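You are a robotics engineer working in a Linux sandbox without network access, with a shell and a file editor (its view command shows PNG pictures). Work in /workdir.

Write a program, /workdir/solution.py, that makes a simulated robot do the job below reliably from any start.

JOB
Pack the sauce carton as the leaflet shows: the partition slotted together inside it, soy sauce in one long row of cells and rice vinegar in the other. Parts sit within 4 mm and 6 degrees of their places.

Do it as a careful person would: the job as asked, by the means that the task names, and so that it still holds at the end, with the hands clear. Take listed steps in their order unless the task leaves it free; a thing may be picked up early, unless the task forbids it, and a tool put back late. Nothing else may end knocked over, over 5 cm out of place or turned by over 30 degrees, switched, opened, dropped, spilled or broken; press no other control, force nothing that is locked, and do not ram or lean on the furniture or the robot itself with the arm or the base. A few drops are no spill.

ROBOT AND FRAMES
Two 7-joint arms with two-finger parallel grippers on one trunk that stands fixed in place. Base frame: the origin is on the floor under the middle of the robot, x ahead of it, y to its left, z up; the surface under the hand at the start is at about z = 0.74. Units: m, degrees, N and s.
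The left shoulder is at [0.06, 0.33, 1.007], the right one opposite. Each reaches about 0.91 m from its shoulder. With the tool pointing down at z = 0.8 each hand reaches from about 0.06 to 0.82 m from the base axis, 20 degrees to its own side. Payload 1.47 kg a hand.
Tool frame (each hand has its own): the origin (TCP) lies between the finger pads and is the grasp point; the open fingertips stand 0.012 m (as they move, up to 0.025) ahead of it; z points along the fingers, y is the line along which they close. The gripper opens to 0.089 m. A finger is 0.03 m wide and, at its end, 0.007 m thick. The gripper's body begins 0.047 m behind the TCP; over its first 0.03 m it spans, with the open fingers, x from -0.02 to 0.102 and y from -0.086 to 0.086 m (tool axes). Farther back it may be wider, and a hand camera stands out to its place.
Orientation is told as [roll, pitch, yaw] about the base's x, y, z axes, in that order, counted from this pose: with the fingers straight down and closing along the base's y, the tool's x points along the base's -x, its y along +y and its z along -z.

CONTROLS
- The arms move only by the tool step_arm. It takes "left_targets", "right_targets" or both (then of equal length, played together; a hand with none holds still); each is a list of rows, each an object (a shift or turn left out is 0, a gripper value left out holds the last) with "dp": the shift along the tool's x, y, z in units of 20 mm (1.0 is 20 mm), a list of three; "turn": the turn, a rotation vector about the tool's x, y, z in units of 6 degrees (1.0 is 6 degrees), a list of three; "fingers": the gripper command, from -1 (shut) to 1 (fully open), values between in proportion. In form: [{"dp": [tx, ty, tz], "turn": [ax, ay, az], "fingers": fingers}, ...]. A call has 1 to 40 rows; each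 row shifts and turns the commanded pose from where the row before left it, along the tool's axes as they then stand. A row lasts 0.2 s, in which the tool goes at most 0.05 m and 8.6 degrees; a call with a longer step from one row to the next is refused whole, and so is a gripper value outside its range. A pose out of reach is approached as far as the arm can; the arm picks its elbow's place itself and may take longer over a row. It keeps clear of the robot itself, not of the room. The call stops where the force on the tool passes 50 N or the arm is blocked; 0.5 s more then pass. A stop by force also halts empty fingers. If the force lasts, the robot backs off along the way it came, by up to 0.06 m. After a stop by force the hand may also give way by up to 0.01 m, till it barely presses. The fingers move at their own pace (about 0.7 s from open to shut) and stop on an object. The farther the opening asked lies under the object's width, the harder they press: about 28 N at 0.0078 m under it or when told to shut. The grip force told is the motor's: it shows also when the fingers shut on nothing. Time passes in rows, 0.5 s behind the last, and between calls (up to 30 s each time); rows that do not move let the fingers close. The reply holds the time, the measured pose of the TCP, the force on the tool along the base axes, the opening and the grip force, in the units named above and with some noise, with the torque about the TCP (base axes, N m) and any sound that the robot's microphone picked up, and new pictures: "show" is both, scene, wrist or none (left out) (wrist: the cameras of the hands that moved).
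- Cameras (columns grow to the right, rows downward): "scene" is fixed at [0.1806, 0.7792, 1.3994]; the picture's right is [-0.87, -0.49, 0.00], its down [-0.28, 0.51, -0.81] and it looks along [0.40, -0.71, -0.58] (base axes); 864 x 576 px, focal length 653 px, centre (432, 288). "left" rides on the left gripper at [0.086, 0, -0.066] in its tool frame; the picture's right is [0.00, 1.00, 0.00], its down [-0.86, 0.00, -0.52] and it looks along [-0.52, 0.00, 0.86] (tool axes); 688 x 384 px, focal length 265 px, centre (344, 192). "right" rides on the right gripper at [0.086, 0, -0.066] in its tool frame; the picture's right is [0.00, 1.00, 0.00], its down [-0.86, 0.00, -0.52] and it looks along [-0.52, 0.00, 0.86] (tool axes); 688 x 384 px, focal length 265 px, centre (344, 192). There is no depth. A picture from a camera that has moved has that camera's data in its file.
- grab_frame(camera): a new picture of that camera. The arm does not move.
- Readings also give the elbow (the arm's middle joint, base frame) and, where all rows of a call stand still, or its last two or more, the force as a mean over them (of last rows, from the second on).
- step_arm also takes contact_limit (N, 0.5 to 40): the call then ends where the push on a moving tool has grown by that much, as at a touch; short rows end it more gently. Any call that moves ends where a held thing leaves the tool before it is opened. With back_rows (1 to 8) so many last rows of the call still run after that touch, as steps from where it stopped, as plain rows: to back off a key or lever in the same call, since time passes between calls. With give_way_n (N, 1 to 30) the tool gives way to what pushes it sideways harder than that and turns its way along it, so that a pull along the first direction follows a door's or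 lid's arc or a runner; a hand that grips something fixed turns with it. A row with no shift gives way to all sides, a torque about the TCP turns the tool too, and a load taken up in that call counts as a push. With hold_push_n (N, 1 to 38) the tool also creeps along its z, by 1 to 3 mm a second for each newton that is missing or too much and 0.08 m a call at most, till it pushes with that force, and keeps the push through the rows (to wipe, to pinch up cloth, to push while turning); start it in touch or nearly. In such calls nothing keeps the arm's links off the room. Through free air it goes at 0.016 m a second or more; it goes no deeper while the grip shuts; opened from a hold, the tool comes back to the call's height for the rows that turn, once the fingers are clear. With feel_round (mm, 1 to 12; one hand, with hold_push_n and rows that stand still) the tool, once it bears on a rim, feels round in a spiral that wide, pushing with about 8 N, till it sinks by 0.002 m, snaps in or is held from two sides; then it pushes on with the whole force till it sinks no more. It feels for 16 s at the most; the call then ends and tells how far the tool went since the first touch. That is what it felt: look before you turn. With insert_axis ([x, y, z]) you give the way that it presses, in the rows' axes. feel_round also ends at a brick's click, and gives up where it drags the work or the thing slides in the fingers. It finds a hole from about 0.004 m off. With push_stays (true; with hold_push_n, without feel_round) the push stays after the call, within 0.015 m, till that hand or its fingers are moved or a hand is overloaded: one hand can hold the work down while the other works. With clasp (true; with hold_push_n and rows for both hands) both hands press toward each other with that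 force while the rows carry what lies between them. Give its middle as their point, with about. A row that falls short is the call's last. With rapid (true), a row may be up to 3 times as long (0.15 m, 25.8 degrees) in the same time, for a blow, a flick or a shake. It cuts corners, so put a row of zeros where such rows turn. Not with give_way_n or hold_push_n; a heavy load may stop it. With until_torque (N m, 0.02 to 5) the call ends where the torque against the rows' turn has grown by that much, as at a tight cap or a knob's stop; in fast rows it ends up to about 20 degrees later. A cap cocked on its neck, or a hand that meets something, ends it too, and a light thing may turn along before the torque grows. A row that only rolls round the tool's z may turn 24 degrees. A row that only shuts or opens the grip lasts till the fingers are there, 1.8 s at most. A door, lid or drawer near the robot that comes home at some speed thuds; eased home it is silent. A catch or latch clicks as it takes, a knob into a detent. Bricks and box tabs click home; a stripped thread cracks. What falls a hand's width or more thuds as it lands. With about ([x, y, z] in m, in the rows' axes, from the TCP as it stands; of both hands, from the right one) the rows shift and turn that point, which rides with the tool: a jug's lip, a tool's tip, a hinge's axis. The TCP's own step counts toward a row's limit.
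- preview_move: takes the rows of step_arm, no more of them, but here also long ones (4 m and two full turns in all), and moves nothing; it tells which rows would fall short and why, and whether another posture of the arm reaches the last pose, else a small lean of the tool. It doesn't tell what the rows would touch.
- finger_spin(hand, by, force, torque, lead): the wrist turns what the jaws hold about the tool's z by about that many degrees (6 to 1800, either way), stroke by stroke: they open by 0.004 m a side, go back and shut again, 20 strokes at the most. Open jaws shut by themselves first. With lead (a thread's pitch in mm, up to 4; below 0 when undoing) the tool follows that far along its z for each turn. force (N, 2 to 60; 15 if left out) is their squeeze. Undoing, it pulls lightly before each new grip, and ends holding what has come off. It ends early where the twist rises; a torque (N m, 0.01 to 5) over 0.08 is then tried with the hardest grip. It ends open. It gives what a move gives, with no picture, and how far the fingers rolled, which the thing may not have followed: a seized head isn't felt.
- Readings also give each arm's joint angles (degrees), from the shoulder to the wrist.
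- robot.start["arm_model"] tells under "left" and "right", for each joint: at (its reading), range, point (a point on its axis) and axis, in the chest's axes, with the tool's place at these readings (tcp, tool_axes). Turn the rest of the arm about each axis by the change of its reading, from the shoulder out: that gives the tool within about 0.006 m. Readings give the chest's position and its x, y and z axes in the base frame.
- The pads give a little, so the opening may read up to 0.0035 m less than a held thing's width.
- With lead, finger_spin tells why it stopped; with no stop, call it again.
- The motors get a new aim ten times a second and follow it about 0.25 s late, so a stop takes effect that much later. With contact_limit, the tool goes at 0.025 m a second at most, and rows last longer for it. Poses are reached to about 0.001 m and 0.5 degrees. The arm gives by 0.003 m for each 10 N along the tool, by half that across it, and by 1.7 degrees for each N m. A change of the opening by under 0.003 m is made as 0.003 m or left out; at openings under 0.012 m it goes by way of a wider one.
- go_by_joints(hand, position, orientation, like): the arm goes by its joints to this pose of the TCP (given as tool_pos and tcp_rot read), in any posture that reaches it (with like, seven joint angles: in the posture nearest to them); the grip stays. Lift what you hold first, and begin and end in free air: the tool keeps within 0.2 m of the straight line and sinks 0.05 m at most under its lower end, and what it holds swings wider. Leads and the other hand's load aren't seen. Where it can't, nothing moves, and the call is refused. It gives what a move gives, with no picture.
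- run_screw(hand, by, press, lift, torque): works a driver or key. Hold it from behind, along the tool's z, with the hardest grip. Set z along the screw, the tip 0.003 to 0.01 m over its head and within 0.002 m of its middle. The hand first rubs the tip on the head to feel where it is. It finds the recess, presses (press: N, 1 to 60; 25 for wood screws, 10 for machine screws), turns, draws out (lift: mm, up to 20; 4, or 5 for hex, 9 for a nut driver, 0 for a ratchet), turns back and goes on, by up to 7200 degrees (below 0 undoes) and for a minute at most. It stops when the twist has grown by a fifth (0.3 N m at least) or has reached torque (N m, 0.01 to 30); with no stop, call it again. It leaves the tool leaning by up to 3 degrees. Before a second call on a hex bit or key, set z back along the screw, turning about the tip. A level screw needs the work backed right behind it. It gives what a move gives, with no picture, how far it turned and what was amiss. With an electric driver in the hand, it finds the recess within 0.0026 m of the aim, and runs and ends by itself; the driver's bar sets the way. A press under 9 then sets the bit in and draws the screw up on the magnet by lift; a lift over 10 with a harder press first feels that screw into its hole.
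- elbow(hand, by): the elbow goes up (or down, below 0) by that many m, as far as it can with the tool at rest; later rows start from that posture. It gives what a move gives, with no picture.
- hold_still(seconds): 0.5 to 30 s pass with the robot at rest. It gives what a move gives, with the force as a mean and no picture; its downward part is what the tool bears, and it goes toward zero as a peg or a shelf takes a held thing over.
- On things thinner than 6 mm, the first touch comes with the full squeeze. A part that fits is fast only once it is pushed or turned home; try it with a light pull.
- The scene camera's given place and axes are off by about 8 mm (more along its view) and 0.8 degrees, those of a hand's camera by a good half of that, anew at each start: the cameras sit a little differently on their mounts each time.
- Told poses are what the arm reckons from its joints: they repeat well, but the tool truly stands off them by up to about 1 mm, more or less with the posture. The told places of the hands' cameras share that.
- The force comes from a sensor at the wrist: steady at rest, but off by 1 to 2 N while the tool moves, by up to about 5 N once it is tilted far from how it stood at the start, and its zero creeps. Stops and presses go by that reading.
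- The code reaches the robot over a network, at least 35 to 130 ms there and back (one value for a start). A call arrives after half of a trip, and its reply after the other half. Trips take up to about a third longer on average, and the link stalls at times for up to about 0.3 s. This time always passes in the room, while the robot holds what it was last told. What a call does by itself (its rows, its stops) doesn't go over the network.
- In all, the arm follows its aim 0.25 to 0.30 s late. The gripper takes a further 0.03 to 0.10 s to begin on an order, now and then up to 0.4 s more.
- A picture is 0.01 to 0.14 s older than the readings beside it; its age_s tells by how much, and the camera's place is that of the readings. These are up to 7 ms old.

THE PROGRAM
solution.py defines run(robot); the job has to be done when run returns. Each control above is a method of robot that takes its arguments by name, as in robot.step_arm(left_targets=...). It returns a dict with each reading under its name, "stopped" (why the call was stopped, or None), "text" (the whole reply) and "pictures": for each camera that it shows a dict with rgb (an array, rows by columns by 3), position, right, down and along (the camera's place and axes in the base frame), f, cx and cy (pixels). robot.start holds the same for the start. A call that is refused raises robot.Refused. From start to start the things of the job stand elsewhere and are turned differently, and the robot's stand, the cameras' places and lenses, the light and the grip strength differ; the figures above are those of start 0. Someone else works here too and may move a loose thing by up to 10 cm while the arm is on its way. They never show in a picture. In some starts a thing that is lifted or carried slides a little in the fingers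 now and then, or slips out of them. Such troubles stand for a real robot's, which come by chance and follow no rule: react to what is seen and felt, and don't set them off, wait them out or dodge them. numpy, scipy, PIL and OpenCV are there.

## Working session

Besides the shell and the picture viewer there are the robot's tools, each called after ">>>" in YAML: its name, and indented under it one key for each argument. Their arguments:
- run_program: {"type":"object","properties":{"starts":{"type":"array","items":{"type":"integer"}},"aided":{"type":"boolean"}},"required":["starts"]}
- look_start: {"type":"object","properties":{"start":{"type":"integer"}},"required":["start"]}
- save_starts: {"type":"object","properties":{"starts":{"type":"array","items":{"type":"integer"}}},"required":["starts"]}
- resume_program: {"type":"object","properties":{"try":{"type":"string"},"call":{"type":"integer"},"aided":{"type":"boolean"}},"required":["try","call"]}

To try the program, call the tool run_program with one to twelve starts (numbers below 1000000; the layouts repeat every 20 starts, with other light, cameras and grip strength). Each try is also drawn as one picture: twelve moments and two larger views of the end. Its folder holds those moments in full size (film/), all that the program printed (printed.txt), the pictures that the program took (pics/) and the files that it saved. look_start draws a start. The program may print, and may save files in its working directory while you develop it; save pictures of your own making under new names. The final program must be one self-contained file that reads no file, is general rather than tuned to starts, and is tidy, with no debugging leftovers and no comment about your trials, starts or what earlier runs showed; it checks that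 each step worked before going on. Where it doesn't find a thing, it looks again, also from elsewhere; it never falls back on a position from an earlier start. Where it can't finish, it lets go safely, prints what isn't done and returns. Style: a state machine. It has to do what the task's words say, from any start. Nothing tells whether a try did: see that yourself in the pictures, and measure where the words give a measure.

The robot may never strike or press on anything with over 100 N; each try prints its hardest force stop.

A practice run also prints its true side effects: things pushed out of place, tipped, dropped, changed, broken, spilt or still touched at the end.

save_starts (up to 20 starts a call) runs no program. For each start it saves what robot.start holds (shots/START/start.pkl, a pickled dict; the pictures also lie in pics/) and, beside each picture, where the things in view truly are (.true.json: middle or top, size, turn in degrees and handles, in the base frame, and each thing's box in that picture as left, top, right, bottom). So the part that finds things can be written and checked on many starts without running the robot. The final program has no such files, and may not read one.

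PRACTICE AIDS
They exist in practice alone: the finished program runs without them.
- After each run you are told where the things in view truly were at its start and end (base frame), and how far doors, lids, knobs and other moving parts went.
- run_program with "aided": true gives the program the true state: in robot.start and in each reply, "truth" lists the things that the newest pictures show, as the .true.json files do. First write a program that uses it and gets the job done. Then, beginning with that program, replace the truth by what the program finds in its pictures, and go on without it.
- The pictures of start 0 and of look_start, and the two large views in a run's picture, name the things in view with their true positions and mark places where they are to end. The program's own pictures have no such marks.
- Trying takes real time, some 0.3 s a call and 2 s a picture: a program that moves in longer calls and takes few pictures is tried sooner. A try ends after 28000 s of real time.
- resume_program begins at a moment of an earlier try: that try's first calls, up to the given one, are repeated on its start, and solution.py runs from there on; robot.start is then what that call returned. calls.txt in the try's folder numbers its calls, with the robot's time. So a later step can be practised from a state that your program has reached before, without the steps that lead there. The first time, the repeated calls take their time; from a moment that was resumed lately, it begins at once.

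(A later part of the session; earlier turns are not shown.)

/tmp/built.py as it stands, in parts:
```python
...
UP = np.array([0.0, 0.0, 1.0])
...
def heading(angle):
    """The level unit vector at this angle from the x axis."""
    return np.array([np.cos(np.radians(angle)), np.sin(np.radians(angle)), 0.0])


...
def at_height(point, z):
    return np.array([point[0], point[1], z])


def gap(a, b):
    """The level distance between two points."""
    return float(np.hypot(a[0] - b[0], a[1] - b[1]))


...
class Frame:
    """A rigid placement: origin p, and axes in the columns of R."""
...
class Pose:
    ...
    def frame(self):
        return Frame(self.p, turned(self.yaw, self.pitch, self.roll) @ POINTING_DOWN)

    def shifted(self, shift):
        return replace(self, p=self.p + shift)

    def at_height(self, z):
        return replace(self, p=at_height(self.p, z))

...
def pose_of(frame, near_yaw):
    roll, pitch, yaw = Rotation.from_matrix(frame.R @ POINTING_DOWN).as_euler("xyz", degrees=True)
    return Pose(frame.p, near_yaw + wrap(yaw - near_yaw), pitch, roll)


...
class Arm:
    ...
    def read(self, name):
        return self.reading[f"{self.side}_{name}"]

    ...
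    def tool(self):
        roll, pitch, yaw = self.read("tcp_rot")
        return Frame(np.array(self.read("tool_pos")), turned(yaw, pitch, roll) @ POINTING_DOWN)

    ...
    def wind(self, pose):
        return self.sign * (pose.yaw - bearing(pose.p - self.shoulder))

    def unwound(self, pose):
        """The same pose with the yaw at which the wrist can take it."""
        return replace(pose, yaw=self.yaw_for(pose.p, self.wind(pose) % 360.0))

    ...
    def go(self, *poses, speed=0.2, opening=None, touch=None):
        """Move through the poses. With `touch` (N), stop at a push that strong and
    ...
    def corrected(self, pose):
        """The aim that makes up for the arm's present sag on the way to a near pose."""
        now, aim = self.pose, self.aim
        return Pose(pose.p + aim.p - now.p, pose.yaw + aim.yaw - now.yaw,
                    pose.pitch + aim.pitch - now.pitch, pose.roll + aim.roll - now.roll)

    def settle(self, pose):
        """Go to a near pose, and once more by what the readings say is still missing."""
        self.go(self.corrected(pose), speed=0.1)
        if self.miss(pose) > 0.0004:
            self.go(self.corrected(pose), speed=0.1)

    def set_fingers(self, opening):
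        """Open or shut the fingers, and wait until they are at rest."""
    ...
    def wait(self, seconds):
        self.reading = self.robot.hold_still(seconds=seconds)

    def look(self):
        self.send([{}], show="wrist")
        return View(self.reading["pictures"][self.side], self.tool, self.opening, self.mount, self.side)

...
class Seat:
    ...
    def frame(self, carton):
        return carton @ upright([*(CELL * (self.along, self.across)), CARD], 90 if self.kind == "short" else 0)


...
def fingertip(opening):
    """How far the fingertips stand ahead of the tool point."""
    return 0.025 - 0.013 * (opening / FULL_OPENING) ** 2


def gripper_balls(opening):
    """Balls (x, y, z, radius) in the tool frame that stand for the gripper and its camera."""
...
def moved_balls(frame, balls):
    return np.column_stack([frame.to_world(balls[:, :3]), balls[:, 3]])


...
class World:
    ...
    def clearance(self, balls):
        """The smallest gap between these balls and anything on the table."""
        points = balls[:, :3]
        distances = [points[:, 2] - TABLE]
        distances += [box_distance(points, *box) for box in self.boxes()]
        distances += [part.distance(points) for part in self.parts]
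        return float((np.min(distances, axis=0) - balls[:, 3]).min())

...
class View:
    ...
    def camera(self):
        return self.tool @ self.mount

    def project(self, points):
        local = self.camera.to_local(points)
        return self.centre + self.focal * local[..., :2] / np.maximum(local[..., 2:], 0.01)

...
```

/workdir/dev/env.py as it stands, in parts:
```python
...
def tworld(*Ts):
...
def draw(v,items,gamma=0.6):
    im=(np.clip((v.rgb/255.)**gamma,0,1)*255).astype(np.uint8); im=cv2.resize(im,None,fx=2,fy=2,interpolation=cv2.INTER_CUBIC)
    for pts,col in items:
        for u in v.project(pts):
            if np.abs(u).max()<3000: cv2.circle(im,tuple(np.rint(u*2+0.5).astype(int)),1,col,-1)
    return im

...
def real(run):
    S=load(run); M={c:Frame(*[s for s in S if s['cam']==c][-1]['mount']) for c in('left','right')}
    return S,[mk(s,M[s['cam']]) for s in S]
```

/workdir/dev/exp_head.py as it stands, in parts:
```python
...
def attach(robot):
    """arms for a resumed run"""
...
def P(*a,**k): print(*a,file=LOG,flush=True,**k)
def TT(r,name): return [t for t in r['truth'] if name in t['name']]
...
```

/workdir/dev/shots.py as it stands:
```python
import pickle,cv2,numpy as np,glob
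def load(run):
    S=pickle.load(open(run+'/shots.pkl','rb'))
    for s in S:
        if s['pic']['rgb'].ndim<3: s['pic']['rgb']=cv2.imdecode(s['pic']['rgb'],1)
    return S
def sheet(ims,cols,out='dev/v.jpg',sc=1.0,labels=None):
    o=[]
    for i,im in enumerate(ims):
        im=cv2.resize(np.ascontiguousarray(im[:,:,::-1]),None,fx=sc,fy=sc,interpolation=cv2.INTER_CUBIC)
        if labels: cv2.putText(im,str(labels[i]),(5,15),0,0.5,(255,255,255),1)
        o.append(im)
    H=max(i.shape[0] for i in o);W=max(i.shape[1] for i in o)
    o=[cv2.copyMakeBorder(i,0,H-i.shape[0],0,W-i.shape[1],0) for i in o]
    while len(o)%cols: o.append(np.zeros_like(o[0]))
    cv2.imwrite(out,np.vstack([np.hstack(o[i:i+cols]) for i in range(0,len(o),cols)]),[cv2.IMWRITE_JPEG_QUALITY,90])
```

```bash
cd /workdir && sed -n 290,540p dev/src/f_packer.py; cat dev/wrap.py dev/build.sh dev/exp.sh dev/exp_head.py dev/env.py dev/brief.sh; cat /tmp/e1.py
```

```text
            middles = [parts[0].frame.to_world(0.07 * UP) for parts in found if parts] + [part.frame.to_world(0.07 * UP)]
            frame = found[1][0].frame if len(middles) == 3 and np.ptp(middles, axis=0).max() < 0.02 else None
        else:
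            if part.is_strip and box_distance(part.frame.p[None], self.world.holder, HOLDER)[0] < 0:
                self.refit_holder([view], 5)
            frame = sight([view], part, self.hulls(part), 10 if part.is_strip else 18)
        if not frame:
            raise Setback(f"the {NAMES[part.kind]} is not where it was")
        part.frame = frame

    def is_holding(self, part):
        width = CARD if part.is_strip else 2 * (BOTTLE_RADIUS if part.is_lying else CAP_RADIUS)
        return abs(self.job.arm.opening - width) < (0.0025 if part.is_strip else 0.005)

    def follow_part(self):
        """Take a picture and see how the part sits in the fingers. One that hangs badly
        is taken back to where it stood, to be gripped anew."""
        job, grip = self.job, self.grip
        view = job.arm.look()
        if not self.is_holding(grip.part):
            raise Setback(f"the {NAMES[grip.part.kind]} has slipped out")
        if not grip.part.is_lying and not (grip.follow(view) and abs(grip.tilt) < 4 and grip.slide < 0.02):
            self.turn_back()
        return view

    def turn_back(self):
        if self.job.seat:
            self.job.seat, self.job.target, self.blocked = None, self.grip.part.frame, 0

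    def placing(self):
        """The hand's pose that puts the held part in its place, as things stand now."""
        job, grip = self.job, self.grip
        if job.seat:
            job.target = job.seat.frame(self.world.carton)
        poses = placings(self.world, job.arm, grip.part, grip.held, job.target, job.seat)
        if not poses:
            raise Setback(f"the {NAMES[grip.part.kind]} can't be put in its place")
        if gap(job.arm.aim.p, poses[0].p) < 0.015:
            return min(poses, key=lambda pose: abs(pose.yaw - job.arm.aim.yaw))
        return poses[0]

    def carry(self):
        job, arm = self.job, self.job.arm
        self.use(arm)
        self.follow_part()
        seat, hover = job.seat, self.placing().shifted(hover_rise(job.part, job.seat) * UP)
        self.travel(arm, highest(arm, hover, hover.p[2] + SLIDE_ROOM))
        view = self.follow_part()
        if seat and not self.refit_carton([view], 6):
            self.rounds = 0
            self.setbacks += 1
            return State.SURVEY
        return State.INSERT if job.seat is seat else State.CARRY

    def insert(self):
        """Lower the part until it touches. If that is too early, go up and aim anew."""
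        job, grip, arm = self.job, self.grip, self.job.arm
        part, place = grip.part, self.placing()
        hover = place.shifted(hover_rise(part, job.seat) * UP)
        lower = {"long": self.lower_long, "short": self.lower_short}.get(part.kind, self.lower) if job.seat else self.lower
        if lower(place, hover.shifted(-0.008 * UP)):
            return State.RELEASE
        self.blocked += 1
        arm.go(arm.aim.at_height(hover.p[2]), speed=0.05)
        if self.blocked == len(RETRY_SHIFTS):
            self.blocked = 0
            raise Setback(f"the {NAMES[part.kind]} does not go down into its place")
        return State.CARRY

    def feel_down(self, place, *path):
        """Go along the path until something touches; how high over its place that leaves the hand."""
        arm = self.job.arm
        arm.go(*map(arm.corrected, path), touch=2.5 if self.grip.part.is_strip else 4.0)
        return arm.tool.p[2] - place.p[2]

    def lower(self, place, above):
        """Straight down. The touch may come a little early, if the part has slid in the fingers."""
        part = self.grip.part
        shift = RETRY_SHIFTS[self.blocked] * heading(place.yaw) if part.is_strip else ORIGIN
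        self.job.arm.settle(above.shifted(shift))
        height = self.feel_down(place, place.shifted(shift - (0.014 if part.is_lying else 0.006) * UP))
        return height < (0.012 if part.is_strip else 0.030)

    def lower_long(self, place, above):
        """The long strip has a millimetre to spare at each end. Dip one end in, bring it
        up against its wall, and only then level the strip."""
        arm, held, rim = self.job.arm, self.grip.held, CARTON[2] - CARD
        seated = place.frame @ held

        def hand(along, rise, tilt):
            return pose_of(seated @ Frame(np.array([along, 0, rise]), turned(pitch=tilt)) @ held.inverse(), place.yaw)

        arm.settle(hand(-0.005, above.p[2] - place.p[2] + 0.004, 4))
        if self.feel_down(place, hand(-0.005, rim, 4)) > rim + 0.003:
            return False
        arm.go(*map(arm.corrected, [hand(0.003, rim, 4), hand(0.002, rim - 0.002, 3)]), speed=0.02)
        self.world.move_carton(Frame(seated.to_world([0.002, 0, -CARD]), self.world.carton.R))
        return self.feel_down(place, hand(0.002, rim - 0.010, 0), hand(0.002, -0.006, 0)) < 0.012

    def lower_short(self, place, above):
        """Come down beside the crossing, where the short strip's slot straddles the long
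        strip and keeps it upright, and slide along to the long strip's slot. It then goes
        down until the fingers meet the long strip."""
        arm, half = self.job.arm, STRIP_HEIGHT / 2
        shift = RETRY_SHIFTS[self.blocked] * heading(place.yaw)
        beside = shift + 0.010 * heading(place.yaw + 90)
        arm.settle(above.shifted(beside))
        height = self.feel_down(place, place.shifted(beside + (half - 0.004) * UP))
        self.heights = [height]
        if height > half + 0.010:
            return False
        arm.settle(place.shifted(beside + (height + 0.003) * UP))
        final = self.feel_down(place, place.shifted(shift + (height + 0.003) * UP), place.shifted(shift - 0.004 * UP))
        self.heights += [final]
        return final < height - 0.005

    def release(self):
        job, arm, part = self.job, self.job.arm, self.job.part
        if part.kind == "long" and job.seat:
            self.let_stand(arm, part)
        falls = part.kind == "short" and job.seat
        arm.set_fingers(0.016 if falls else jaw_width(part, job.held))
        self.grip = None
        part.frame = job.target
        self.world.parts.append(part)
        arm.go(highest(arm, arm.aim, arm.aim.p[2] + (0.04 if falls else LOOK_RISE)), speed=0.08)
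        if falls:
            self.press_home(arm)
        return State.CHECK

    def let_stand(self, arm, part):
        """The long strip stands on its 4 mm edge and tips easily. Ease the fingers open
        round it, and shut them again for as long as it comes to rest against one."""
        standing = upright(at_height(arm.tool.p, TABLE + CARD), arm.pose.yaw)

        def offset():
            fit = fit_outline([arm.look()], STRIP_TOP["long"], standing, window=(0, 9, 0))
            return standing.to_local(fit.frame.p)[1] if fit.support > 0.5 else np.nan

        held_at = offset()
        for attempt in range(14):
            for opening, seconds in ((0.007, 2.0), (0.0125, 1.5)):
                arm.set_fingers(opening)
                arm.wait(seconds)
            first = offset()
            if abs(first - held_at) < 0.0022 and abs(offset() - first) < 0.0004:
                return
            arm.set_fingers(0.0)
            if attempt % 2:
                down = arm.aim
                arm.go(down.shifted(0.004 * UP), speed=0.04)
                arm.go(down.shifted(-0.003 * UP), touch=2.5)
        raise Setback("the long strip does not stand by itself")

    def press_home(self, arm):
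        """Press lightly on the crossing, and feel that the short strip is all the way down."""
        arm.set_fingers(0.0)
        above = arm.aim
        flush = above.shifted((PARTITION_TOP - lowest(moved_balls(above.frame, gripper_balls(0.0)))) * UP)
        arm.go(flush.shifted(-0.003 * UP), touch=3.0)
        self.proud = arm.tool.p[2] - flush.p[2]
        arm.go(above, speed=0.08, opening=0.030)

    def check(self):
        job, arm, part = self.job, self.job.arm, self.job.part
        view = arm.look()
        if job.seat:
            if not self.refit_carton([view], 8):
                raise Setback("the carton has moved")
            part.frame = job.seat.frame(self.world.carton)
        frame = sight([view], part, self.hulls(part), 8)
        if not frame:
            raise Setback(f"the {NAMES[part.kind]} does not stand where it was put")
        part.frame = frame
        if job.seat:
            if self.is_seated(part, job.seat):
                part.seat = job.seat
            else:
                print(f"CHECK: the {NAMES[part.kind]} is off its place")
                self.setbacks += 1
                if part.kind == "short":
                    part.seat = job.seat
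        self.check_bystanders(view)
        return State.CHOOSE

    def is_seated(self, part, seat):
        place = seat.frame(self.world.carton)
        turn = abs(wrap(part.frame.yaw - place.yaw, 180)) if part.is_strip else 0.0
        return gap(part.frame.p, place.p) < PLACE_TOLERANCE and turn < TURN_TOLERANCE

    # ---- Setbacks and the end ------------------------------------------------------
    def recover(self):
        arm = self.arm
        arm.wait(1.5)
        self.rounds = 0
        if self.grip and not self.is_holding(self.grip.part):
            self.grip = None
        laden = self.grip and arm is self.job.arm
        if not laden and self.job and arm is self.job.arm and arm.read("grasp_force") > 10:
            arm.set_fingers(jaw_width(self.job.part, self.job.held))
        arm.go(highest(arm, arm.aim, 1.0), speed=0.08)
        arm.raise_elbow()
        if not self.grip:
            return State.SURVEY if self.setbacks <= MAX_SETBACKS else State.FINISH
        self.grip.failures += 1
        if self.grip.failures >= 2 or self.setbacks > MAX_SETBACKS:
            self.turn_back()
        return State.CARRY

    def inspect(self):
        world = self.world
        views = self.look_at(self.arm, world.carton.p + STRIP_HEIGHT * UP, [(180, 31, 0.27), (130, 25, 0.27), (230, 25, 0.27)])
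        if not self.refit_carton(views, 6):
            raise Setback("the carton has moved")
        self.faults = []
        for part in world.packed():
            frame = sight(views, part, self.hulls(part), 6) or (part.is_strip and part.frame)
            if not frame or not self.is_seated(Part(part.kind, frame), part.seat):
                self.faults.append(f"a {NAMES[part.kind]} is not seen in its place")
        return State.FINISH

    def finish(self):
        for step in (self.let_go, *(lambda arm=arm: self.rest(arm) for arm in self.arms)):
            try:
                step()
            except (Setback, self.robot.Refused) as setback:
                print(f"FINISH: {setback}")
        left = [NAMES[seat.kind] for seat in self.world.open_seats()]
        self.faults += [f"{left.count(name)} x {name} not packed" for name in NAMES.values() if name in left]
        print("Not done: " + "; ".join(self.faults) if self.faults else "The carton is packed.")
        return State.DONE

    def let_go(self):
        """Set down what is still held, straight below, and open the fingers."""
        if self.grip:
            arm, grip, self.grip = self.job.arm, self.grip, None
            arm.go(arm.aim.shifted((TABLE - (arm.tool @ grip.held).p[2]) * UP), touch=3.0)
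            arm.set_fingers(jaw_width(grip.part, grip.held))
            arm.go(highest(arm, arm.aim, 1.0), speed=0.08)


def run(robot):
    Packer(robot).run()


# ---- development wrapper (not part of the solution) ----
import pickle, time, traceback
KIND={'long partition strip':'long','short partition strip':'short','soy sauce bottle':'soy','rice vinegar bottle':'vinegar'}
DROP=dict(which=(),end=False)
def run(robot):
    log=open('log.txt','w'); shots=[]; st={'truth':robot.start.get('truth',[]),'t':0,'state':''}; seen={}
    def P(*a): print(*a,file=log,flush=True)
    class Proxy:
        start=robot.start; Refused=robot.Refused
        def __getattr__(s,n):
            def f(**k):
                r=getattr(robot,n)(**k); st['truth']=r.get('truth',[]); st['t']=r.get('t',st['t']); st['n']=st.get('n',0)+1
                if r.get('stopped') and 'as much as was asked' not in r['stopped']: P('      stop:',r['stopped'][:150])
                if 'heard' in r['text']: P('      ',[l for l in r['text'].split('\n') if 'heard' in l])
                return r
            return f
    look0=Arm.look
    def look(a):
        v=look0(a); pic=dict(a.reading['pictures'][a.side]); pic['rgb']=cv2.imencode('.png',pic['rgb'])[1]
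        shots.append(dict(cam=a.side,tag=st['state'],pic=pic,truth=st['truth'],p=a.tool.p,R=a.tool.R,w=a.opening,mount=(a.mount.p,a.mount.R),t=st['t'])); return v
    Arm.look=look
    pk=Packer(Proxy())
    rng=np.random.default_rng(int(abs(robot.start['left_tool_pos'][0])*1e4+abs(robot.start['right_tool_pos'][1])*1e8+robot.start['pictures']['left']['rgb'].sum()))
    drops=[int(rng.choice(w)) for w in DROP['which']]; send0=Arm.send
    def send(a,rows,**o):
        if st['state'].startswith('carry') and pk.grip and len(rows)>5 and not o and len(pk.world.packed()) in drops and pk.job.seat:
            drops.remove(len(pk.world.packed())); k=int(rng.integers(1,len(rows)-2)); rows=[dict(r) for r in rows[:k+3]]
            rows[k]['fingers']=2*(a.opening+0.012)/FULL_OPENING-1
            send0(a,rows); send0(a,[{'fingers':-1},{},{}]); st['dropped']=True; P('   DROP',pk.grip.part.kind,'row',k,np.round(a.tool.p,3),'call',st['n']); return 'dropped on purpose'
        return send0(a,rows,**o)
    Arm.send=send
    def tf(t): return upright(np.array(t['centre'])-t['size'][2]/2*UP,t['yaw'])
    def near(kind,p): 
        c=[t for t in st['truth'] if KIND.get(t['name'])==kind]
        return min(c,key=lambda t:np.linalg.norm(tf(t).p-p)) if c else None
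    def err(part,seat):
        c=[t for t in st['truth'] if 'carton' in t['name']]; t=near(part.kind,part.frame.p)
        est=seat.frame(pk.world.carton); s='seen %s'%np.round(est.to_local(part.frame.p)[:2]*1e3,1)+(' %.1f'%wrap(part.frame.yaw-est.yaw,180) if part.is_strip else '')
        if not c or not t: return s
        C=upright(at_height(c[0]['centre'],TABLE),pk.world.carton.yaw+wrap(c[0]['yaw']-pk.world.carton.yaw,180)); f=seat.frame(C)
        return s+' TRUE %s tilt %d'%(np.round(f.to_local(tf(t).p)*1e3,1),t['tilt'])+(' yaw %d'%wrap(t['yaw']-f.yaw,180) if part.is_strip else '')
    def hook(name):
        f=getattr(pk,name)
        def g():
            st['state']=name+(' '+pk.job.part.kind if pk.job and name in('pick','carry','insert','release','check') else ''); t0=time.process_time(); n0=len(shots)
            try: r=f()
            except Exception as e:
                P(f'  !! {name} t={st["t"]} call {st.get("n")} shot {len(shots)-1}: {e!r}',np.round(pk.arm.tool.p,3)); raise
            W=pk.world; j=pk.job
            if name in('survey','examine'): P(name,'t',st['t'],'cpu %.1f'%(time.process_time()-t0),'shots',n0,len(shots)-1,'carton',W.carton and (np.round(W.carton.p[:2],3),round(W.carton.yaw)),{k:len(W.loose(k)) for k in NAMES},'packed',len(W.packed()),'lying',sum(p.is_lying for p in W.parts),'leaflet',W.leaflet is not None,'->',r.name)
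            elif name=='choose' and r is State.PICK: P(j.part.kind,np.round(j.part.frame.p[:2],3),j.seat and (j.seat.along,),j.arm.side,'pitch %d wind %d'%(round(j.pick.pitch),j.arm.wind(j.pick)),'t',st['t'],'call',st['n'],'shot',len(shots))
            elif name=='carry' and pk.grip and (abs(pk.grip.slide)>0.0015 or abs(pk.grip.tilt)>0.7 or r is not State.INSERT): P('    carry slide %.1f tilt %.1f score %.2f'%(pk.grip.slide*1e3,pk.grip.tilt,getattr(pk.grip,'score',9)),r.name,'shot',len(shots)-1)
            elif name=='insert' and r is not State.RELEASE: P('    blocked',pk.blocked,'shot',len(shots)-1,'call',st['n'])
            elif name=='release' and len(shots)-n0>3: P('    stand looks',len(shots)-n0)
            elif name=='check' and j.seat: P('    ',err(j.part,j.seat),'proud %.1f'%(pk.proud*1e3)+str(np.round(np.array(pk.heights)*1e3,1)) if j.part.kind=='short' else '','' if j.part.seat else 'NOT SEATED')
            elif name=='inspect': P('inspect',pk.faults,'shot',len(shots)-1); [P('   end',p.kind,err(p,p.seat)) for p in W.packed()]
            elif name in('recover','pull_carton','finish') or (name=='choose' and r is not State.INSPECT): P(name,'->',r.name,'t',st['t'],pk.faults)
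            if st.get('dropped') and name=='examine':
                st['dropped']=False; T={}
                for s_ in shots[-14:]:
                    for t in s_['truth']: T[(t['name'],tuple(np.round(t['centre'],2)))]=t
                for t in T.values():
                    if t['tilt']>4: P('   FALLEN',t['name'],t['centre'],'yaw',t['yaw'],'tilt',t['tilt'],'call',st['n'])
                if DROP['end']: return State.DONE
            return r
        setattr(pk,name,g)
    for s in State:
        if s is not State.DONE: hook(s.name.lower())
    try: pk.run()
    except Exception: P(traceback.format_exc()); print('CRASH')
    import resource; P('peak MB',resource.getrusage(resource.RUSAGE_SELF).ru_maxrss//1024)
    pickle.dump(shots,open('shots.pkl','wb'))
#!/bin/bash
cd /workdir; cat dev/src/*.py > /tmp/final.py
if [ "$1" == final ]; then cp /tmp/final.py solution.py; else cat /tmp/final.py dev/wrap.py $2 > solution.py; fi
python3 -m pyflakes /tmp/final.py 2>/dev/null; python3 -c "import ast;ast.parse(open('solution.py').read())"; wc -l solution.py
#!/bin/bash
cd /workdir; cat dev/src/*.py dev/exp_head.py $1 > solution.py


import pickle
def attach(robot):
    """arms for a resumed run"""
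    st=dict(robot.start); base=pickle.load(open('/workdir/shots/0/start.pkl','rb'))
    class R: 
        Refused=robot.Refused
        def __getattr__(s,n): return getattr(robot,n)
    r=R(); r.start=base; arms=[Arm(r,'left'),Arm(r,'right')]
    rd=robot.hold_still(seconds=0.5)
    for a in arms:
        a.reading=rd; a.aim=pose_of(a.tool,a.yaw_for(a.tool.p,a.read('joint angles')[6]+180))
    return arms
LOG=open('log.txt','w')
def P(*a,**k): print(*a,file=LOG,flush=True,**k)
def TT(r,name): return [t for t in r['truth'] if name in t['name']]
def tfr(t): return upright(np.array(t['centre'])-t['size'][2]/2*UP,t['yaw'])
np.set_printoptions(suppress=True,linewidth=170)
import sys,pickle,json,glob,time,os
sys.path.insert(0,'/workdir/dev')
from shots import *
_parts=sorted(glob.glob('/workdir/dev/src/*.py'))
open('/tmp/built.py','w').write(''.join(open(f).read() for f in _parts))
sys.path.insert(0,'/tmp')
from built import *
np.set_printoptions(suppress=True,linewidth=170)
def tframe(t): return upright(np.array(t['centre'])-t['size'][2]/2*UP,t['yaw'])
def tfind(T,name): return [t for t in T if name in t['name']]
RUNS=['runs/007_start1','runs/007_start2']+[f'runs/014_start{n}' for n in range(103,111)]
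KIND={'long partition strip':'long','short partition strip':'short','soy sauce bottle':'soy','rice vinegar bottle':'vinegar'}
def tworld(*Ts):
    W=World()
    for T in Ts:
        for t in T:
            if 'carton' in t['name']: W.carton=tframe(t)
            elif 'holder' in t['name']: W.holder=tframe(t)
            elif 'leaflet' in t['name']: W.leaflet=upright(at_height(t['centre'],TABLE),t['yaw'])@upright([0,-0.0965,0])
            elif not any(np.linalg.norm(p.frame.p-tframe(t).p)<0.01 for p in W.parts): W.parts.append(Part(KIND[t['name']],tframe(t)))
    return W
def mvec(m): return np.r_[m.p*1e3,Rotation.from_matrix(m.R).as_rotvec(degrees=True)]
def delta(a,b,per=180): return np.r_[a.to_local(b.p)[:2]*1e3,wrap(b.yaw-a.yaw,per)]
def draw(v,items,gamma=0.6):
    im=(np.clip((v.rgb/255.)**gamma,0,1)*255).astype(np.uint8); im=cv2.resize(im,None,fx=2,fy=2,interpolation=cv2.INTER_CUBIC)
    for pts,col in items:
        for u in v.project(pts):
            if np.abs(u).max()<3000: cv2.circle(im,tuple(np.rint(u*2+0.5).astype(int)),1,col,-1)
    return im

NOM=Frame(np.array([0.0863,0,-0.066]),Rotation.from_matrix([[0,-0.8549,-0.5188],[1,0,0],[0,-0.5188,0.8549]]).as_matrix())
def mk(s,m=NOM): return View(s['pic'],Frame(s['p'],s['R']),s['w'],m,s['cam'])
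def mounts(run,S=None):
    f='/tmp/mount_'+run.replace('/','_')+'.pkl'
    if not os.path.exists(f):
        S=S or load(run); pre=[s for s in S if s['tag'] in('survey','carton','holder')]; W=tworld(*[s['truth'] for s in pre]); M={}
        for cam in ('left','right'):
            m=calibrate([mk(s) for s in pre if s['cam']==cam],[(RIM,W.carton),(HOLDER_TOP,W.holder)],W.hulls())
            m=m[0] if isinstance(m,tuple) else m; M[cam]=(m.p,m.R)
        pickle.dump(M,open(f,'wb'))
    return {k:Frame(*v) for k,v in pickle.load(open(f,'rb')).items()}

class Rb: pass
def layout(n):
    rb=Rb(); rb.start=pickle.load(open(f'shots/{n}/start.pkl','rb')); T=[]
    for m in (n%20,n%20+20):
        for f in glob.glob(f'shots/{m}/pics/*.true.json'): T.append(json.load(open(f))['things'])
    return rb,tworld(*T)

def real(run):
    S=load(run); M={c:Frame(*[s for s in S if s['cam']==c][-1]['mount']) for c in('left','right')}
    return S,[mk(s,M[s['cam']]) for s in S]
#!/bin/bash
for d in /workdir/runs/$1_*; do echo "== $(basename $d)"; grep -v -E '^(long|short|soy|vinegar) |^     seen|^   end|^finish|^inspect \[\]|^survey.*shots 0 7.*EXAMINE|^examine.*1, .short.: 3, .soy.: 4, .vinegar.: 4' $d/log.txt | cut -c1-${2:-170}; grep -E '^     seen' $d/log.txt | python3 -c "
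import sys,re,numpy as np
m=0
for l in sys.stdin:
    r=re.search(r'TRUE \[(.*?)\]',l)
    if r: m=max(m,np.linalg.norm([float(x) for x in r.group(1).split()]))
print('   max err %.1f'%m)"; done
def run(robot):
    L,R=attach(robot)
    shots=[]
    def snap(a,tag):
        v=a.look(); pic=dict(a.reading['pictures'][a.side])
        shots.append(dict(cam=a.side,tag=tag,pic=pic,truth=a.reading['truth'],p=a.tool.p,R=a.tool.R,w=a.opening)); pickle.dump(shots,open('shots.pkl','wb'))
        P(tag,np.round(a.tool.p,4),'w',a.opening,'F',a.read('ft_force'),a.read('grasp_force'),a.read('joint angles'),[(t['centre'],t['yaw'],t['tilt']) for t in TT(a.reading,'short') if t['tilt']>3 or t['centre'][2]>0.85])
    S=Frame(np.array([0.5617,0.1862,0.742]),np.array([[0,1,0],[0,0,1],[1,0,0.]]).T)
    th=np.radians(13); u=np.array([np.cos(th),0,np.sin(th)]); w=np.array([-np.sin(th),0,np.cos(th)]); z=np.array([0,-1.,0])
    op=0.056
    c1=np.array([0.0035,0,0.004]); p=c1+op/2*u-0.015*w+np.array([0,fingertip(op)-0.002,0])
    H=S@Frame(p,np.column_stack([w,np.cross(z,w),z]))
    pose=L.unwound(pose_of(H,0)); P(pose,L.wind(pose))
    out=pose.shifted(-0.008*S.R[:,2])
    L.go(L.aim.at_height(1.05)); L.go(out.at_height(1.0),out.shifted(0.07*UP),opening=op); snap(L,'look')
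    L.settle(out.shifted(0.02*UP))
    P(L.go(L.corrected(out.shifted(-0.003*UP)),touch=3)); snap(L,'touch')
    zt=L.tool.p[2]+0.001
    L.settle(out.at_height(zt)); snap(L,'out')
    L.go(L.corrected(pose.at_height(zt).shifted(0.0015*S.R[:,2])),speed=0.02); snap(L,'in')
    L.set_fingers(0.0); snap(L,'shut')
    L.go(L.aim.shifted(0.05*UP),speed=0.05); snap(L,'lift')
    L.go(L.aim.shifted(0.15*UP),speed=0.15); snap(L,'high')
```

```bash
cd /workdir && cat runs/026_start127/log.txt; tail -12 runs/026_start127/calls.txt | cut -c1-260; python3 - <<'E'
exec(open('dev/env.py').read())
S=pickle.load(open('runs/026_start127/shots.pkl','rb'))
for t in S[1]['truth']: print(t['name'],t['centre'],t['yaw'],t['tilt'],t['size'])
W=tworld(S[0]['truth'],S[1]['truth'])
W.parts=[p for p in W.parts if not (p.kind=='short' and p.frame.p[2]<0.745 and gap(p.frame.p,(0.56,0.2))<0.1)]
F=Frame(S[1]['p'],S[1]['R']); b=moved_balls(F,gripper_balls(0.056))
for x in b: print(np.round(x,3),round(W.clearance(x[None]),4)) if W.clearance(x[None])<0.02 else None
E
```

```text
Pose(p=array([0.55738308, 0.22035663, 0.75982997]), yaw=np.float64(167.0), pitch=np.float64(0.0), roll=np.float64(0.0)) 179.44489898104138
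look [0.5498 0.2201 0.8299] w 0.0556 F [0.5, 0.1, 0.1] 0.0 [-2.2, 17.4, 15.4, 119.7, -6.4, 43.8, 4.0] [([0.607, 0.185, 0.742], 90.0, 90)]
True
touch [0.549  0.2209 0.7718] w 0.0556 F [0.5, 0.2, 0.1] 0.0 [-0.7, 24.2, 13.4, 121.4, -9.6, 35.3, 6.5] [([0.607, 0.185, 0.742], 90.0, 90)]
out [0.5485 0.2202 0.7729] w 0.0556 F [0.4, 0.3, -0.2] 0.1 [-0.7, 23.9, 13.5, 121.5, -9.6, 35.4, 6.6] [([0.607, 0.185, 0.742], 90.0, 90)]
in [0.5589 0.2206 0.7729] w 0.0556 F [0.2, 0.1, -0.2] 0.1 [-1.0, 25.6, 13.6, 118.8, -9.3, 36.7, 5.3] [([0.607, 0.185, 0.742], 90.0, 90)]
shut [0.5589 0.2206 0.7729] w 0.0 F [0.2, 0.0, -0.3] 22.1 [-1.0, 25.6, 13.6, 118.8, -9.3, 36.7, 5.3] [([0.607, 0.185, 0.742], 90.0, 90)]
lift [0.5595 0.2207 0.8224] w 0.0 F [0.3, -0.1, -0.1] 22.6 [-2.0, 19.7, 14.9, 117.8, -6.8, 43.5, 3.6] [([0.607, 0.185, 0.742], 90.0, 90)]
high [0.56   0.2208 0.9728] w 0.0 F [0.2, -0.1, -0.2] 22.9 [-2.8, 8.2, 15.9, 106.4, -2.1, 65.9, 0.4] [([0.607, 0.185, 0.742], 90.0, 90)]
148 275.6 s step_arm
149 276.4 s step_arm
150 277.1 s step_arm
151 277.9 s step_arm
152 279.2 s step_arm
153 280.0 s step_arm
154 281.2 s step_arm
155 281.9 s step_arm
156 283.8 s step_arm
157 284.6 s step_arm
158 286.4 s step_arm
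159 287.2 s step_arm
open sauce carton [0.535, 0.035, 0.773] -66.0 0 [0.229, 0.117, 0.066]
long partition strip [0.534, 0.036, 0.789] 115.0 0 [0.219, 0.004, 0.09]
short partition strip [0.534, 0.036, 0.789] -156.0 0 [0.107, 0.004, 0.09]
short partition strip [0.607, 0.185, 0.742] 90.0 90 [0.107, 0.004, 0.09]
short partition strip [0.339, 0.439, 0.795] -98.0 0 [0.107, 0.004, 0.09]
soy sauce bottle [0.625, -0.192, 0.815] 80.0 0 [0.048, 0.048, 0.15]
soy sauce bottle [0.324, -0.255, 0.815] -1.0 0 [0.048, 0.048, 0.15]
soy sauce bottle [0.356, -0.402, 0.815] -53.0 0 [0.048, 0.048, 0.15]
soy sauce bottle [0.387, 0.085, 0.815] 161.0 0 [0.048, 0.048, 0.15]
rice vinegar bottle [0.532, -0.205, 0.815] -24.0 0 [0.048, 0.048, 0.15]
rice vinegar bottle [0.36, 0.003, 0.815] 139.0 0 [0.048, 0.048, 0.15]
rice vinegar bottle [0.597, -0.295, 0.815] -36.0 0 [0.048, 0.048, 0.15]
rice vinegar bottle [0.386, -0.137, 0.815] -35.0 0 [0.048, 0.048, 0.15]
strip holder [0.42, 0.369, 0.753] -98.0 0 [0.25, 0.215, 0.026]
leaflet [0.772, -0.042, 0.873] -90.0 0 [0.42, 0.193, 0.265]
[0.531 0.192 0.756 0.004] 0.0119
[0.542 0.19  0.756 0.004] 0.0119
[0.541 0.188 0.778 0.006] 0.0184
[0.541 0.187 0.79  0.007] 0.0164
[0.553 0.187 0.756 0.004] 0.0119
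[0.552 0.185 0.778 0.006] 0.0182
[0.552 0.184 0.79  0.007] 0.0162
[0.532 0.182 0.804 0.011] 0.0098
[0.547 0.178 0.804 0.011] 0.0047
[0.538 0.174 0.828 0.021] 0.0038
[0.537 0.17  0.847 0.026] 0.0155
[0.545 0.255 0.756 0.004] 0.012
[0.556 0.252 0.756 0.004] 0.012
[0.567 0.25  0.756 0.004] 0.012
```

```bash
cd /workdir && grep -H -E 'DROP|FALLEN' runs/024_*/log.txt | cut -c1-170; ls runs/024_start135
```

```text
runs/024_start124/log.txt:   DROP short row 4 [0.494 0.291 0.972] call 118
runs/024_start124/log.txt:   FALLEN short partition strip [0.414, 0.375, 0.759] yaw -93.0 tilt 108 call 153
runs/024_start125/log.txt:   DROP short row 6 [0.631 0.031 0.972] call 130
runs/024_start125/log.txt:   FALLEN short partition strip [0.619, 0.089, 0.81] yaw -102.0 tilt 10 call 162
runs/024_start126/log.txt:   DROP short row 4 [0.476 0.151 0.972] call 144
runs/024_start126/log.txt:   FALLEN short partition strip [0.525, 0.242, 0.768] yaw -89.0 tilt 90 call 182
runs/024_start127/log.txt:   DROP short row 10 [0.555 0.024 0.972] call 105
runs/024_start127/log.txt:   FALLEN short partition strip [0.607, 0.185, 0.742] yaw 90.0 tilt 90 call 140
runs/024_start128/log.txt:   DROP short row 4 [0.506 0.16  0.972] call 130
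runs/024_start128/log.txt:   FALLEN short partition strip [0.537, 0.227, 0.768] yaw -113.0 tilt 90 call 165
runs/024_start129/log.txt:   DROP short row 2 [0.36  0.181 0.972] call 82
runs/024_start129/log.txt:   FALLEN short partition strip [0.338, 0.246, 0.795] yaw -79.0 tilt 7 call 118
runs/024_start130/log.txt:   DROP short row 7 [0.402 0.112 0.97 ] call 138
runs/024_start130/log.txt:   FALLEN long partition strip [0.401, 0.082, 0.779] yaw 175.0 tilt 40 call 177
runs/024_start130/log.txt:   FALLEN short partition strip [0.401, 0.216, 0.81] yaw -78.0 tilt 76 call 177
runs/024_start131/log.txt:   DROP short row 5 [0.515 0.146 0.972] call 129
runs/024_start131/log.txt:   FALLEN short partition strip [0.51, 0.21, 0.768] yaw -61.0 tilt 90 call 164
runs/024_start132/log.txt:   DROP short row 10 [0.598 0.01  0.972] call 136
runs/024_start132/log.txt:   FALLEN short partition strip [0.636, 0.031, 0.781] yaw 174.0 tilt 27 call 171
runs/024_start133/log.txt:   DROP short row 9 [0.451 0.061 0.971] call 104
runs/024_start133/log.txt:   FALLEN short partition strip [0.458, 0.145, 0.783] yaw 160.0 tilt 59 call 140
runs/024_start134/log.txt:   DROP short row 5 [0.558 0.295 0.971] call 168
runs/024_start134/log.txt:   FALLEN short partition strip [0.54, 0.344, 0.768] yaw -112.0 tilt 90 call 203
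runs/024_start135/log.txt:   DROP short row 6 [0.649 0.141 0.971] call 183
runs/024_start135/log.txt:   FALLEN short partition strip [0.777, 0.224, 0.742] yaw -62.0 tilt 90 call 218
calls.txt
film
film.png
log.txt
pics
printed.txt
shots.pkl
solution.py
```

```bash
cd /workdir && cat dev/shots.py | head -40; python3 - <<'E'
exec(open('dev/env.py').read())
ims=[]
for n,c in ((135,(0.777,0.224,0.742)),(128,(0.537,0.227,0.768)),(131,(0.51,0.21,0.768)),(134,(0.54,0.344,0.768))):
    S,V=real(f'runs/024_start{n}')
    c=np.array(c); best=None
    for i in range(len(V)-14,len(V)):
        v=V[i]; u=v.project(c); d=np.linalg.norm(v.camera.p-c)
        if 70<u[0]<618 and 50<u[1]<334:
            if best is None or d<best[0]: best=(d,i,u)
    d,i,u=best; v=V[i]
    im=draw(v,[(c[None],(255,0,0)),(c+np.outer(np.linspace(0,0.03,10),[1,0,0]),(255,0,0)),(c+np.outer(np.linspace(0,0.03,10),[0,1,0]),(0,255,0))])
    x,y=(u*2).astype(int); im=cv2.copyMakeBorder(im,200,200,200,200,0)[y:y+400,x:x+400]; ims.append(im); print(n,i,d)
cv2.imwrite('dev/v.jpg',np.hstack(ims)[...,::-1])
E
```

```text
import pickle,cv2,numpy as np,glob
def load(run):
    S=pickle.load(open(run+'/shots.pkl','rb'))
    for s in S:
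        if s['pic']['rgb'].ndim<3: s['pic']['rgb']=cv2.imdecode(s['pic']['rgb'],1)
    return S
def sheet(ims,cols,out='dev/v.jpg',sc=1.0,labels=None):
    o=[]
    for i,im in enumerate(ims):
        im=cv2.resize(np.ascontiguousarray(im[:,:,::-1]),None,fx=sc,fy=sc,interpolation=cv2.INTER_CUBIC)
        if labels: cv2.putText(im,str(labels[i]),(5,15),0,0.5,(255,255,255),1)
        o.append(im)
    H=max(i.shape[0] for i in o);W=max(i.shape[1] for i in o)
    o=[cv2.copyMakeBorder(i,0,H-i.shape[0],0,W-i.shape[1],0) for i in o]
    while len(o)%cols: o.append(np.zeros_like(o[0]))
    cv2.imwrite(out,np.vstack([np.hstack(o[i:i+cols]) for i in range(0,len(o),cols)]),[cv2.IMWRITE_JPEG_QUALITY,90])
135 56 0.3148256355707701
128 36 0.23947476404338502
131 36 0.23421363389409044
134 44 0.22121886851689854
```

View /workdir/dev/v.jpg

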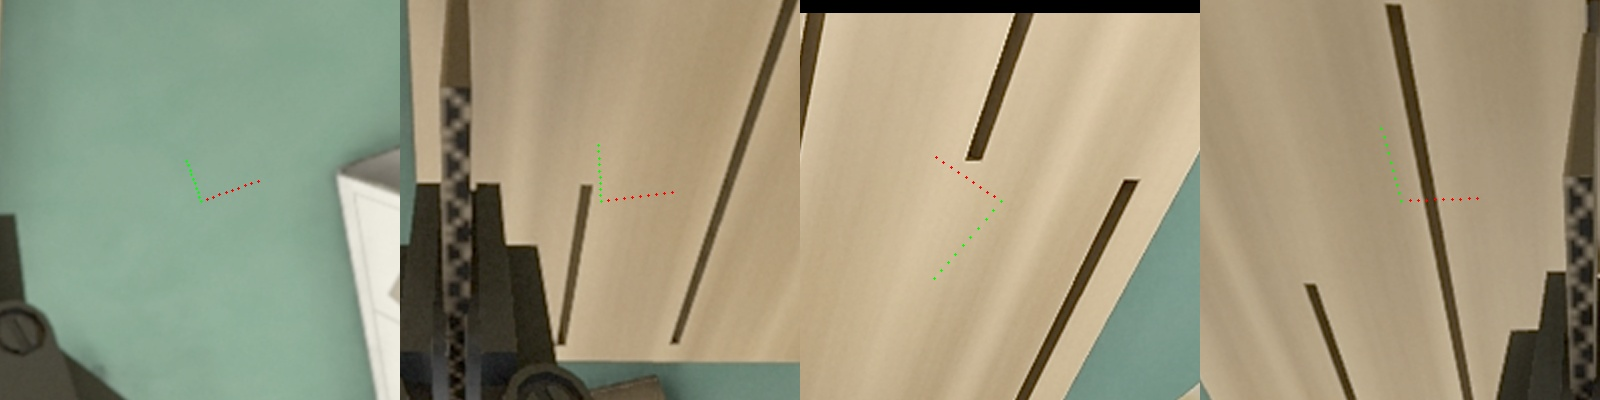

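```bash
cd /workdir && cat >> dev/env.py <<'E'

def after(run):
    """the views of the last survey+examine"""
    S,V=real(run); k=len(S)
    while k and S[k-1]['tag'] in('survey','examine'): k-=1
    return S[k:],V[k:]
def fallen(S):
    T={}
    for s in S:
        for t in s['truth']:
            if t['tilt']>4: T[t['name']+str(np.round(t['centre'],2))]=t
    return list(T.values())
def crop(v,c,items=(),h=150,gamma=0.6):
    im=draw(v,items,gamma); x,y=(v.project(c)*2).astype(int)
    return cv2.copyMakeBorder(im,h,h,h,h,0)[y:y+2*h,x:x+2*h]
E
python3 - <<'E'
exec(open('dev/env.py').read())
ims=[]
for n in (135,128,131,134):
    S,V=after(f'runs/024_start{n}'); c=np.array(fallen(S)[0]['centre'])
    ok=[(np.linalg.norm(v.camera.p-c),i) for i,v in enumerate(V) if 60<v.project(c)[0]<628 and 40<v.project(c)[1]<344]
    print(n,len(V),[(round(d,2),i) for d,i in sorted(ok)])
    v=V[min(ok)[1]]
    ims.append(crop(v,c,[(c+np.outer(np.linspace(0,0.03,10),[1,0,0]),(255,0,0)),(c+np.outer(np.linspace(0,0.03,10),[0,1,0]),(0,255,0))],180))
sheet(ims,4)
E
```

```text
135 13 [(np.float64(0.45), 10), (np.float64(0.46), 8), (np.float64(0.48), 2), (np.float64(0.51), 1), (np.float64(0.61), 3)]
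128 13 [(np.float64(0.31), 12), (np.float64(0.33), 11), (np.float64(0.46), 10), (np.float64(0.48), 3), (np.float64(0.48), 1), (np.float64(0.48), 2), (np.float64(0.5), 0), (np.float64(0.56), 6)]
131 13 [(np.float64(0.31), 12), (np.float64(0.34), 11), (np.float64(0.42), 10), (np.float64(0.46), 3), (np.float64(0.49), 1), (np.float64(0.49), 2), (np.float64(0.5), 0), (np.float64(0.55), 6)]
134 13 [(np.float64(0.32), 12), (np.float64(0.34), 11), (np.float64(0.45), 1), (np.float64(0.47), 0), (np.float64(0.47), 10), (np.float64(0.52), 3), (np.float64(0.53), 2), (np.float64(0.64), 6)]
```

View /workdir/dev/v.jpg

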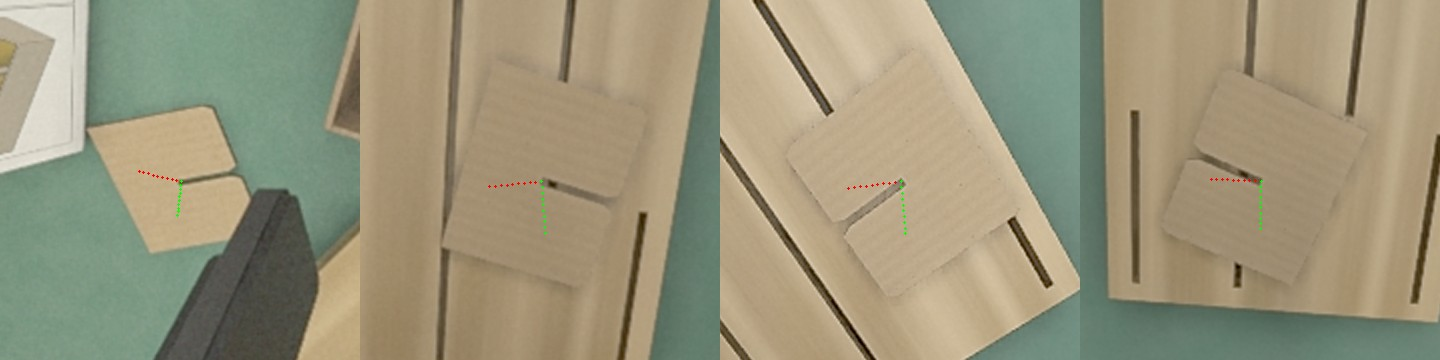

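```bash
cd /workdir && cat > /tmp/e1.py <<'E'
def run(robot):
    L,R=attach(robot)
    shots=[]
    def snap(a,tag):
        v=a.look(); pic=dict(a.reading['pictures'][a.side])
        shots.append(dict(cam=a.side,tag=tag,pic=pic,truth=a.reading['truth'],p=a.tool.p,R=a.tool.R,w=a.opening)); pickle.dump(shots,open('shots.pkl','wb'))
        P(tag,np.round(a.tool.p,4),'w',a.opening,'F',a.read('ft_force'),a.read('grasp_force'),a.read('joint angles'),[(t['centre'],t['yaw'],t['tilt']) for t in TT(a.reading,'short') if t['tilt']>3 or t['centre'][2]>0.85])
    zz=heading(-23); S=Frame(np.array([0.537,0.227,0.768])-0.045*zz,np.column_stack([np.cross(UP,zz),UP,zz]))
    th=np.radians(13); u=np.array([np.cos(th),0,np.sin(th)]); w=np.array([-np.sin(th),0,np.cos(th)]); z=np.array([0,-1.,0])
    op=0.056
    c1=np.array([0.0035,0,0.004]); p=c1+op/2*u-0.015*w+np.array([0,fingertip(op)-0.002,0])
    H=S@Frame(p,np.column_stack([w,np.cross(z,w),z]))
    pose=L.unwound(pose_of(H,0)); P(pose,L.wind(pose))
    out=pose.shifted(-0.008*S.R[:,2])
    L.go(L.aim.at_height(1.05)); L.go(out.at_height(1.0),out.shifted(0.07*UP),opening=op); snap(L,'look')
    L.settle(out.shifted(0.02*UP))
    P(L.go(L.corrected(out.shifted(-0.003*UP)),touch=3)); snap(L,'touch')
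    zt=L.tool.p[2]+0.001
    L.settle(out.at_height(zt)); snap(L,'out')
    L.go(L.corrected(pose.at_height(zt).shifted(0.0015*S.R[:,2])),speed=0.02); snap(L,'in')
    L.set_fingers(0.0); snap(L,'shut')
    L.go(L.aim.shifted(0.05*UP),speed=0.05); snap(L,'lift')
    L.go(L.aim.shifted(0.15*UP),speed=0.15); snap(L,'high')
    L.wait(5); snap(L,'wait')
E
dev/exp.sh /tmp/e1.py
```

```text
(no output)
```

>>> resume_program:
  try: "024_start128"
  call: 165
  aided: true

```text
start 128: the program ran to its end; ended at 333 s after 21 calls; force stops 0; side effects: sauce cross is still touched; picture: runs/027_start128/film.png
truly, at the start (base frame, m): open sauce carton middle [0.542, -0.072, 0.773], turned -77.0 degrees; long partition strip middle [0.591, 0.228, 0.795], turned -100.0 degrees; short partition strip middle [0.522, 0.182, 0.795], turned -100.0 degrees; short partition strip middle [0.665, 0.274, 0.795], turned -100.0 degrees; short partition strip middle [0.488, 0.305, 0.795], turned -100.0 degrees; soy sauce bottle middle [0.723, -0.102, 0.815], turned -109.0 degrees; soy sauce bottle middle [0.466, -0.517, 0.815], turned 161.0 degrees; soy sauce bottle middle [0.554, -0.478, 0.815], turned 138.0 degrees; soy sauce bottle middle [0.768, -0.187, 0.815], turned -7.0 degrees; rice vinegar bottle middle [0.655, -0.241, 0.815], turned -175.0 degrees; rice vinegar bottle middle [0.545, -0.316, 0.815], turned -59.0 degrees; rice vinegar bottle middle [0.646, -0.495, 0.815], turned 158.0 degrees; rice vinegar bottle middle [0.717, -0.362, 0.815], turned 17.0 degrees; strip holder middle [0.567, 0.233, 0.753], turned -100.0 degrees
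truly, at the end (base frame, m): open sauce carton middle [0.541, -0.072, 0.773], turned -77.0 degrees; long partition strip middle [0.54, -0.071, 0.789], turned 103.0 degrees; short partition strip middle [0.541, -0.071, 0.789], turned 11.0 degrees; short partition strip middle [0.553, -0.126, 0.789], turned -167.0 degrees; short partition strip middle [0.539, 0.228, 0.967], turned -113.0 degrees; soy sauce bottle middle [0.723, -0.102, 0.815], turned -109.0 degrees; soy sauce bottle middle [0.466, -0.517, 0.815], turned 161.0 degrees; soy sauce bottle middle [0.554, -0.478, 0.815], turned 138.0 degrees; soy sauce bottle middle [0.768, -0.187, 0.815], turned -7.0 degrees; rice vinegar bottle middle [0.655, -0.241, 0.815], turned -175.0 degrees; rice vinegar bottle middle [0.545, -0.316, 0.815], turned -59.0 degrees; rice vinegar bottle middle [0.646, -0.495, 0.815], turned 158.0 degrees; rice vinegar bottle middle [0.717, -0.362, 0.815], turned 17.0 degrees; strip holder middle [0.567, 0.233, 0.753], turned -100.0 degrees
```

```bash
cd /workdir && cat runs/027_start128/log.txt; python3 - <<'E'
exec(open('dev/env.py').read())
S=pickle.load(open('runs/027_start128/shots.pkl','rb'))
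sheet([s['pic']['rgb'] for s in S if s['tag'] in('look','in','shut','wait')],2,labels=['look','in','shut','wait'])
E
```

```text
Pose(p=array([0.50494959, 0.277711  , 0.78582997]), yaw=np.float64(144.0), pitch=np.float64(0.0), roll=np.float64(0.0)) 150.71666585964658
look [0.4976 0.2806 0.8557] w 0.0566 F [-0.1, -0.6, -0.1] 0.1 [11.0, 3.6, -4.5, 132.6, 0.3, 43.6, -29.8] [([0.537, 0.227, 0.768], -113.0, 90)]
True
touch [0.4976 0.2803 0.7879] w 0.0566 F [0.1, -0.6, -0.2] 0.1 [10.6, 12.6, -4.0, 134.9, 1.5, 32.6, -30.6] [([0.537, 0.227, 0.768], -113.0, 90)]
out [0.4975 0.2804 0.7889] w 0.0566 F [-0.1, -0.5, -0.1] 0.0 [10.5, 12.4, -3.9, 134.9, 1.4, 32.7, -30.6] [([0.537, 0.227, 0.768], -113.0, 90)]
in [0.5067 0.277  0.789 ] w 0.0566 F [0.0, -0.6, -0.1] 0.1 [10.6, 13.8, -3.8, 132.8, 1.5, 33.4, -30.4] [([0.538, 0.227, 0.768], -113.0, 90)]
shut [0.5068 0.2769 0.7892] w 0.0507 F [-0.1, -0.5, -0.1] 27.1 [10.6, 13.8, -3.8, 132.8, 1.5, 33.4, -30.4] [([0.54, 0.228, 0.768], -113.0, 90)]
lift [0.5065 0.2777 0.8387] w 0.0507 F [-0.2, -0.7, -0.2] 26.4 [10.6, 7.2, -3.9, 131.4, 0.7, 41.4, -29.8] [([0.54, 0.229, 0.817], -113.0, 90)]
high [0.5057 0.2773 0.9886] w 0.0507 F [0.2, -0.8, -0.1] 27.0 [10.5, -4.7, -3.6, 118.6, -0.4, 66.1, -29.0] [([0.539, 0.228, 0.967], -113.0, 90)]
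wait [0.5057 0.2773 0.9887] w 0.0507 F [0.2, -0.8, 0.0] 26.6 [10.5, -4.7, -3.6, 118.6, -0.4, 66.1, -29.0] [([0.539, 0.228, 0.967], -113.0, 90)]
```

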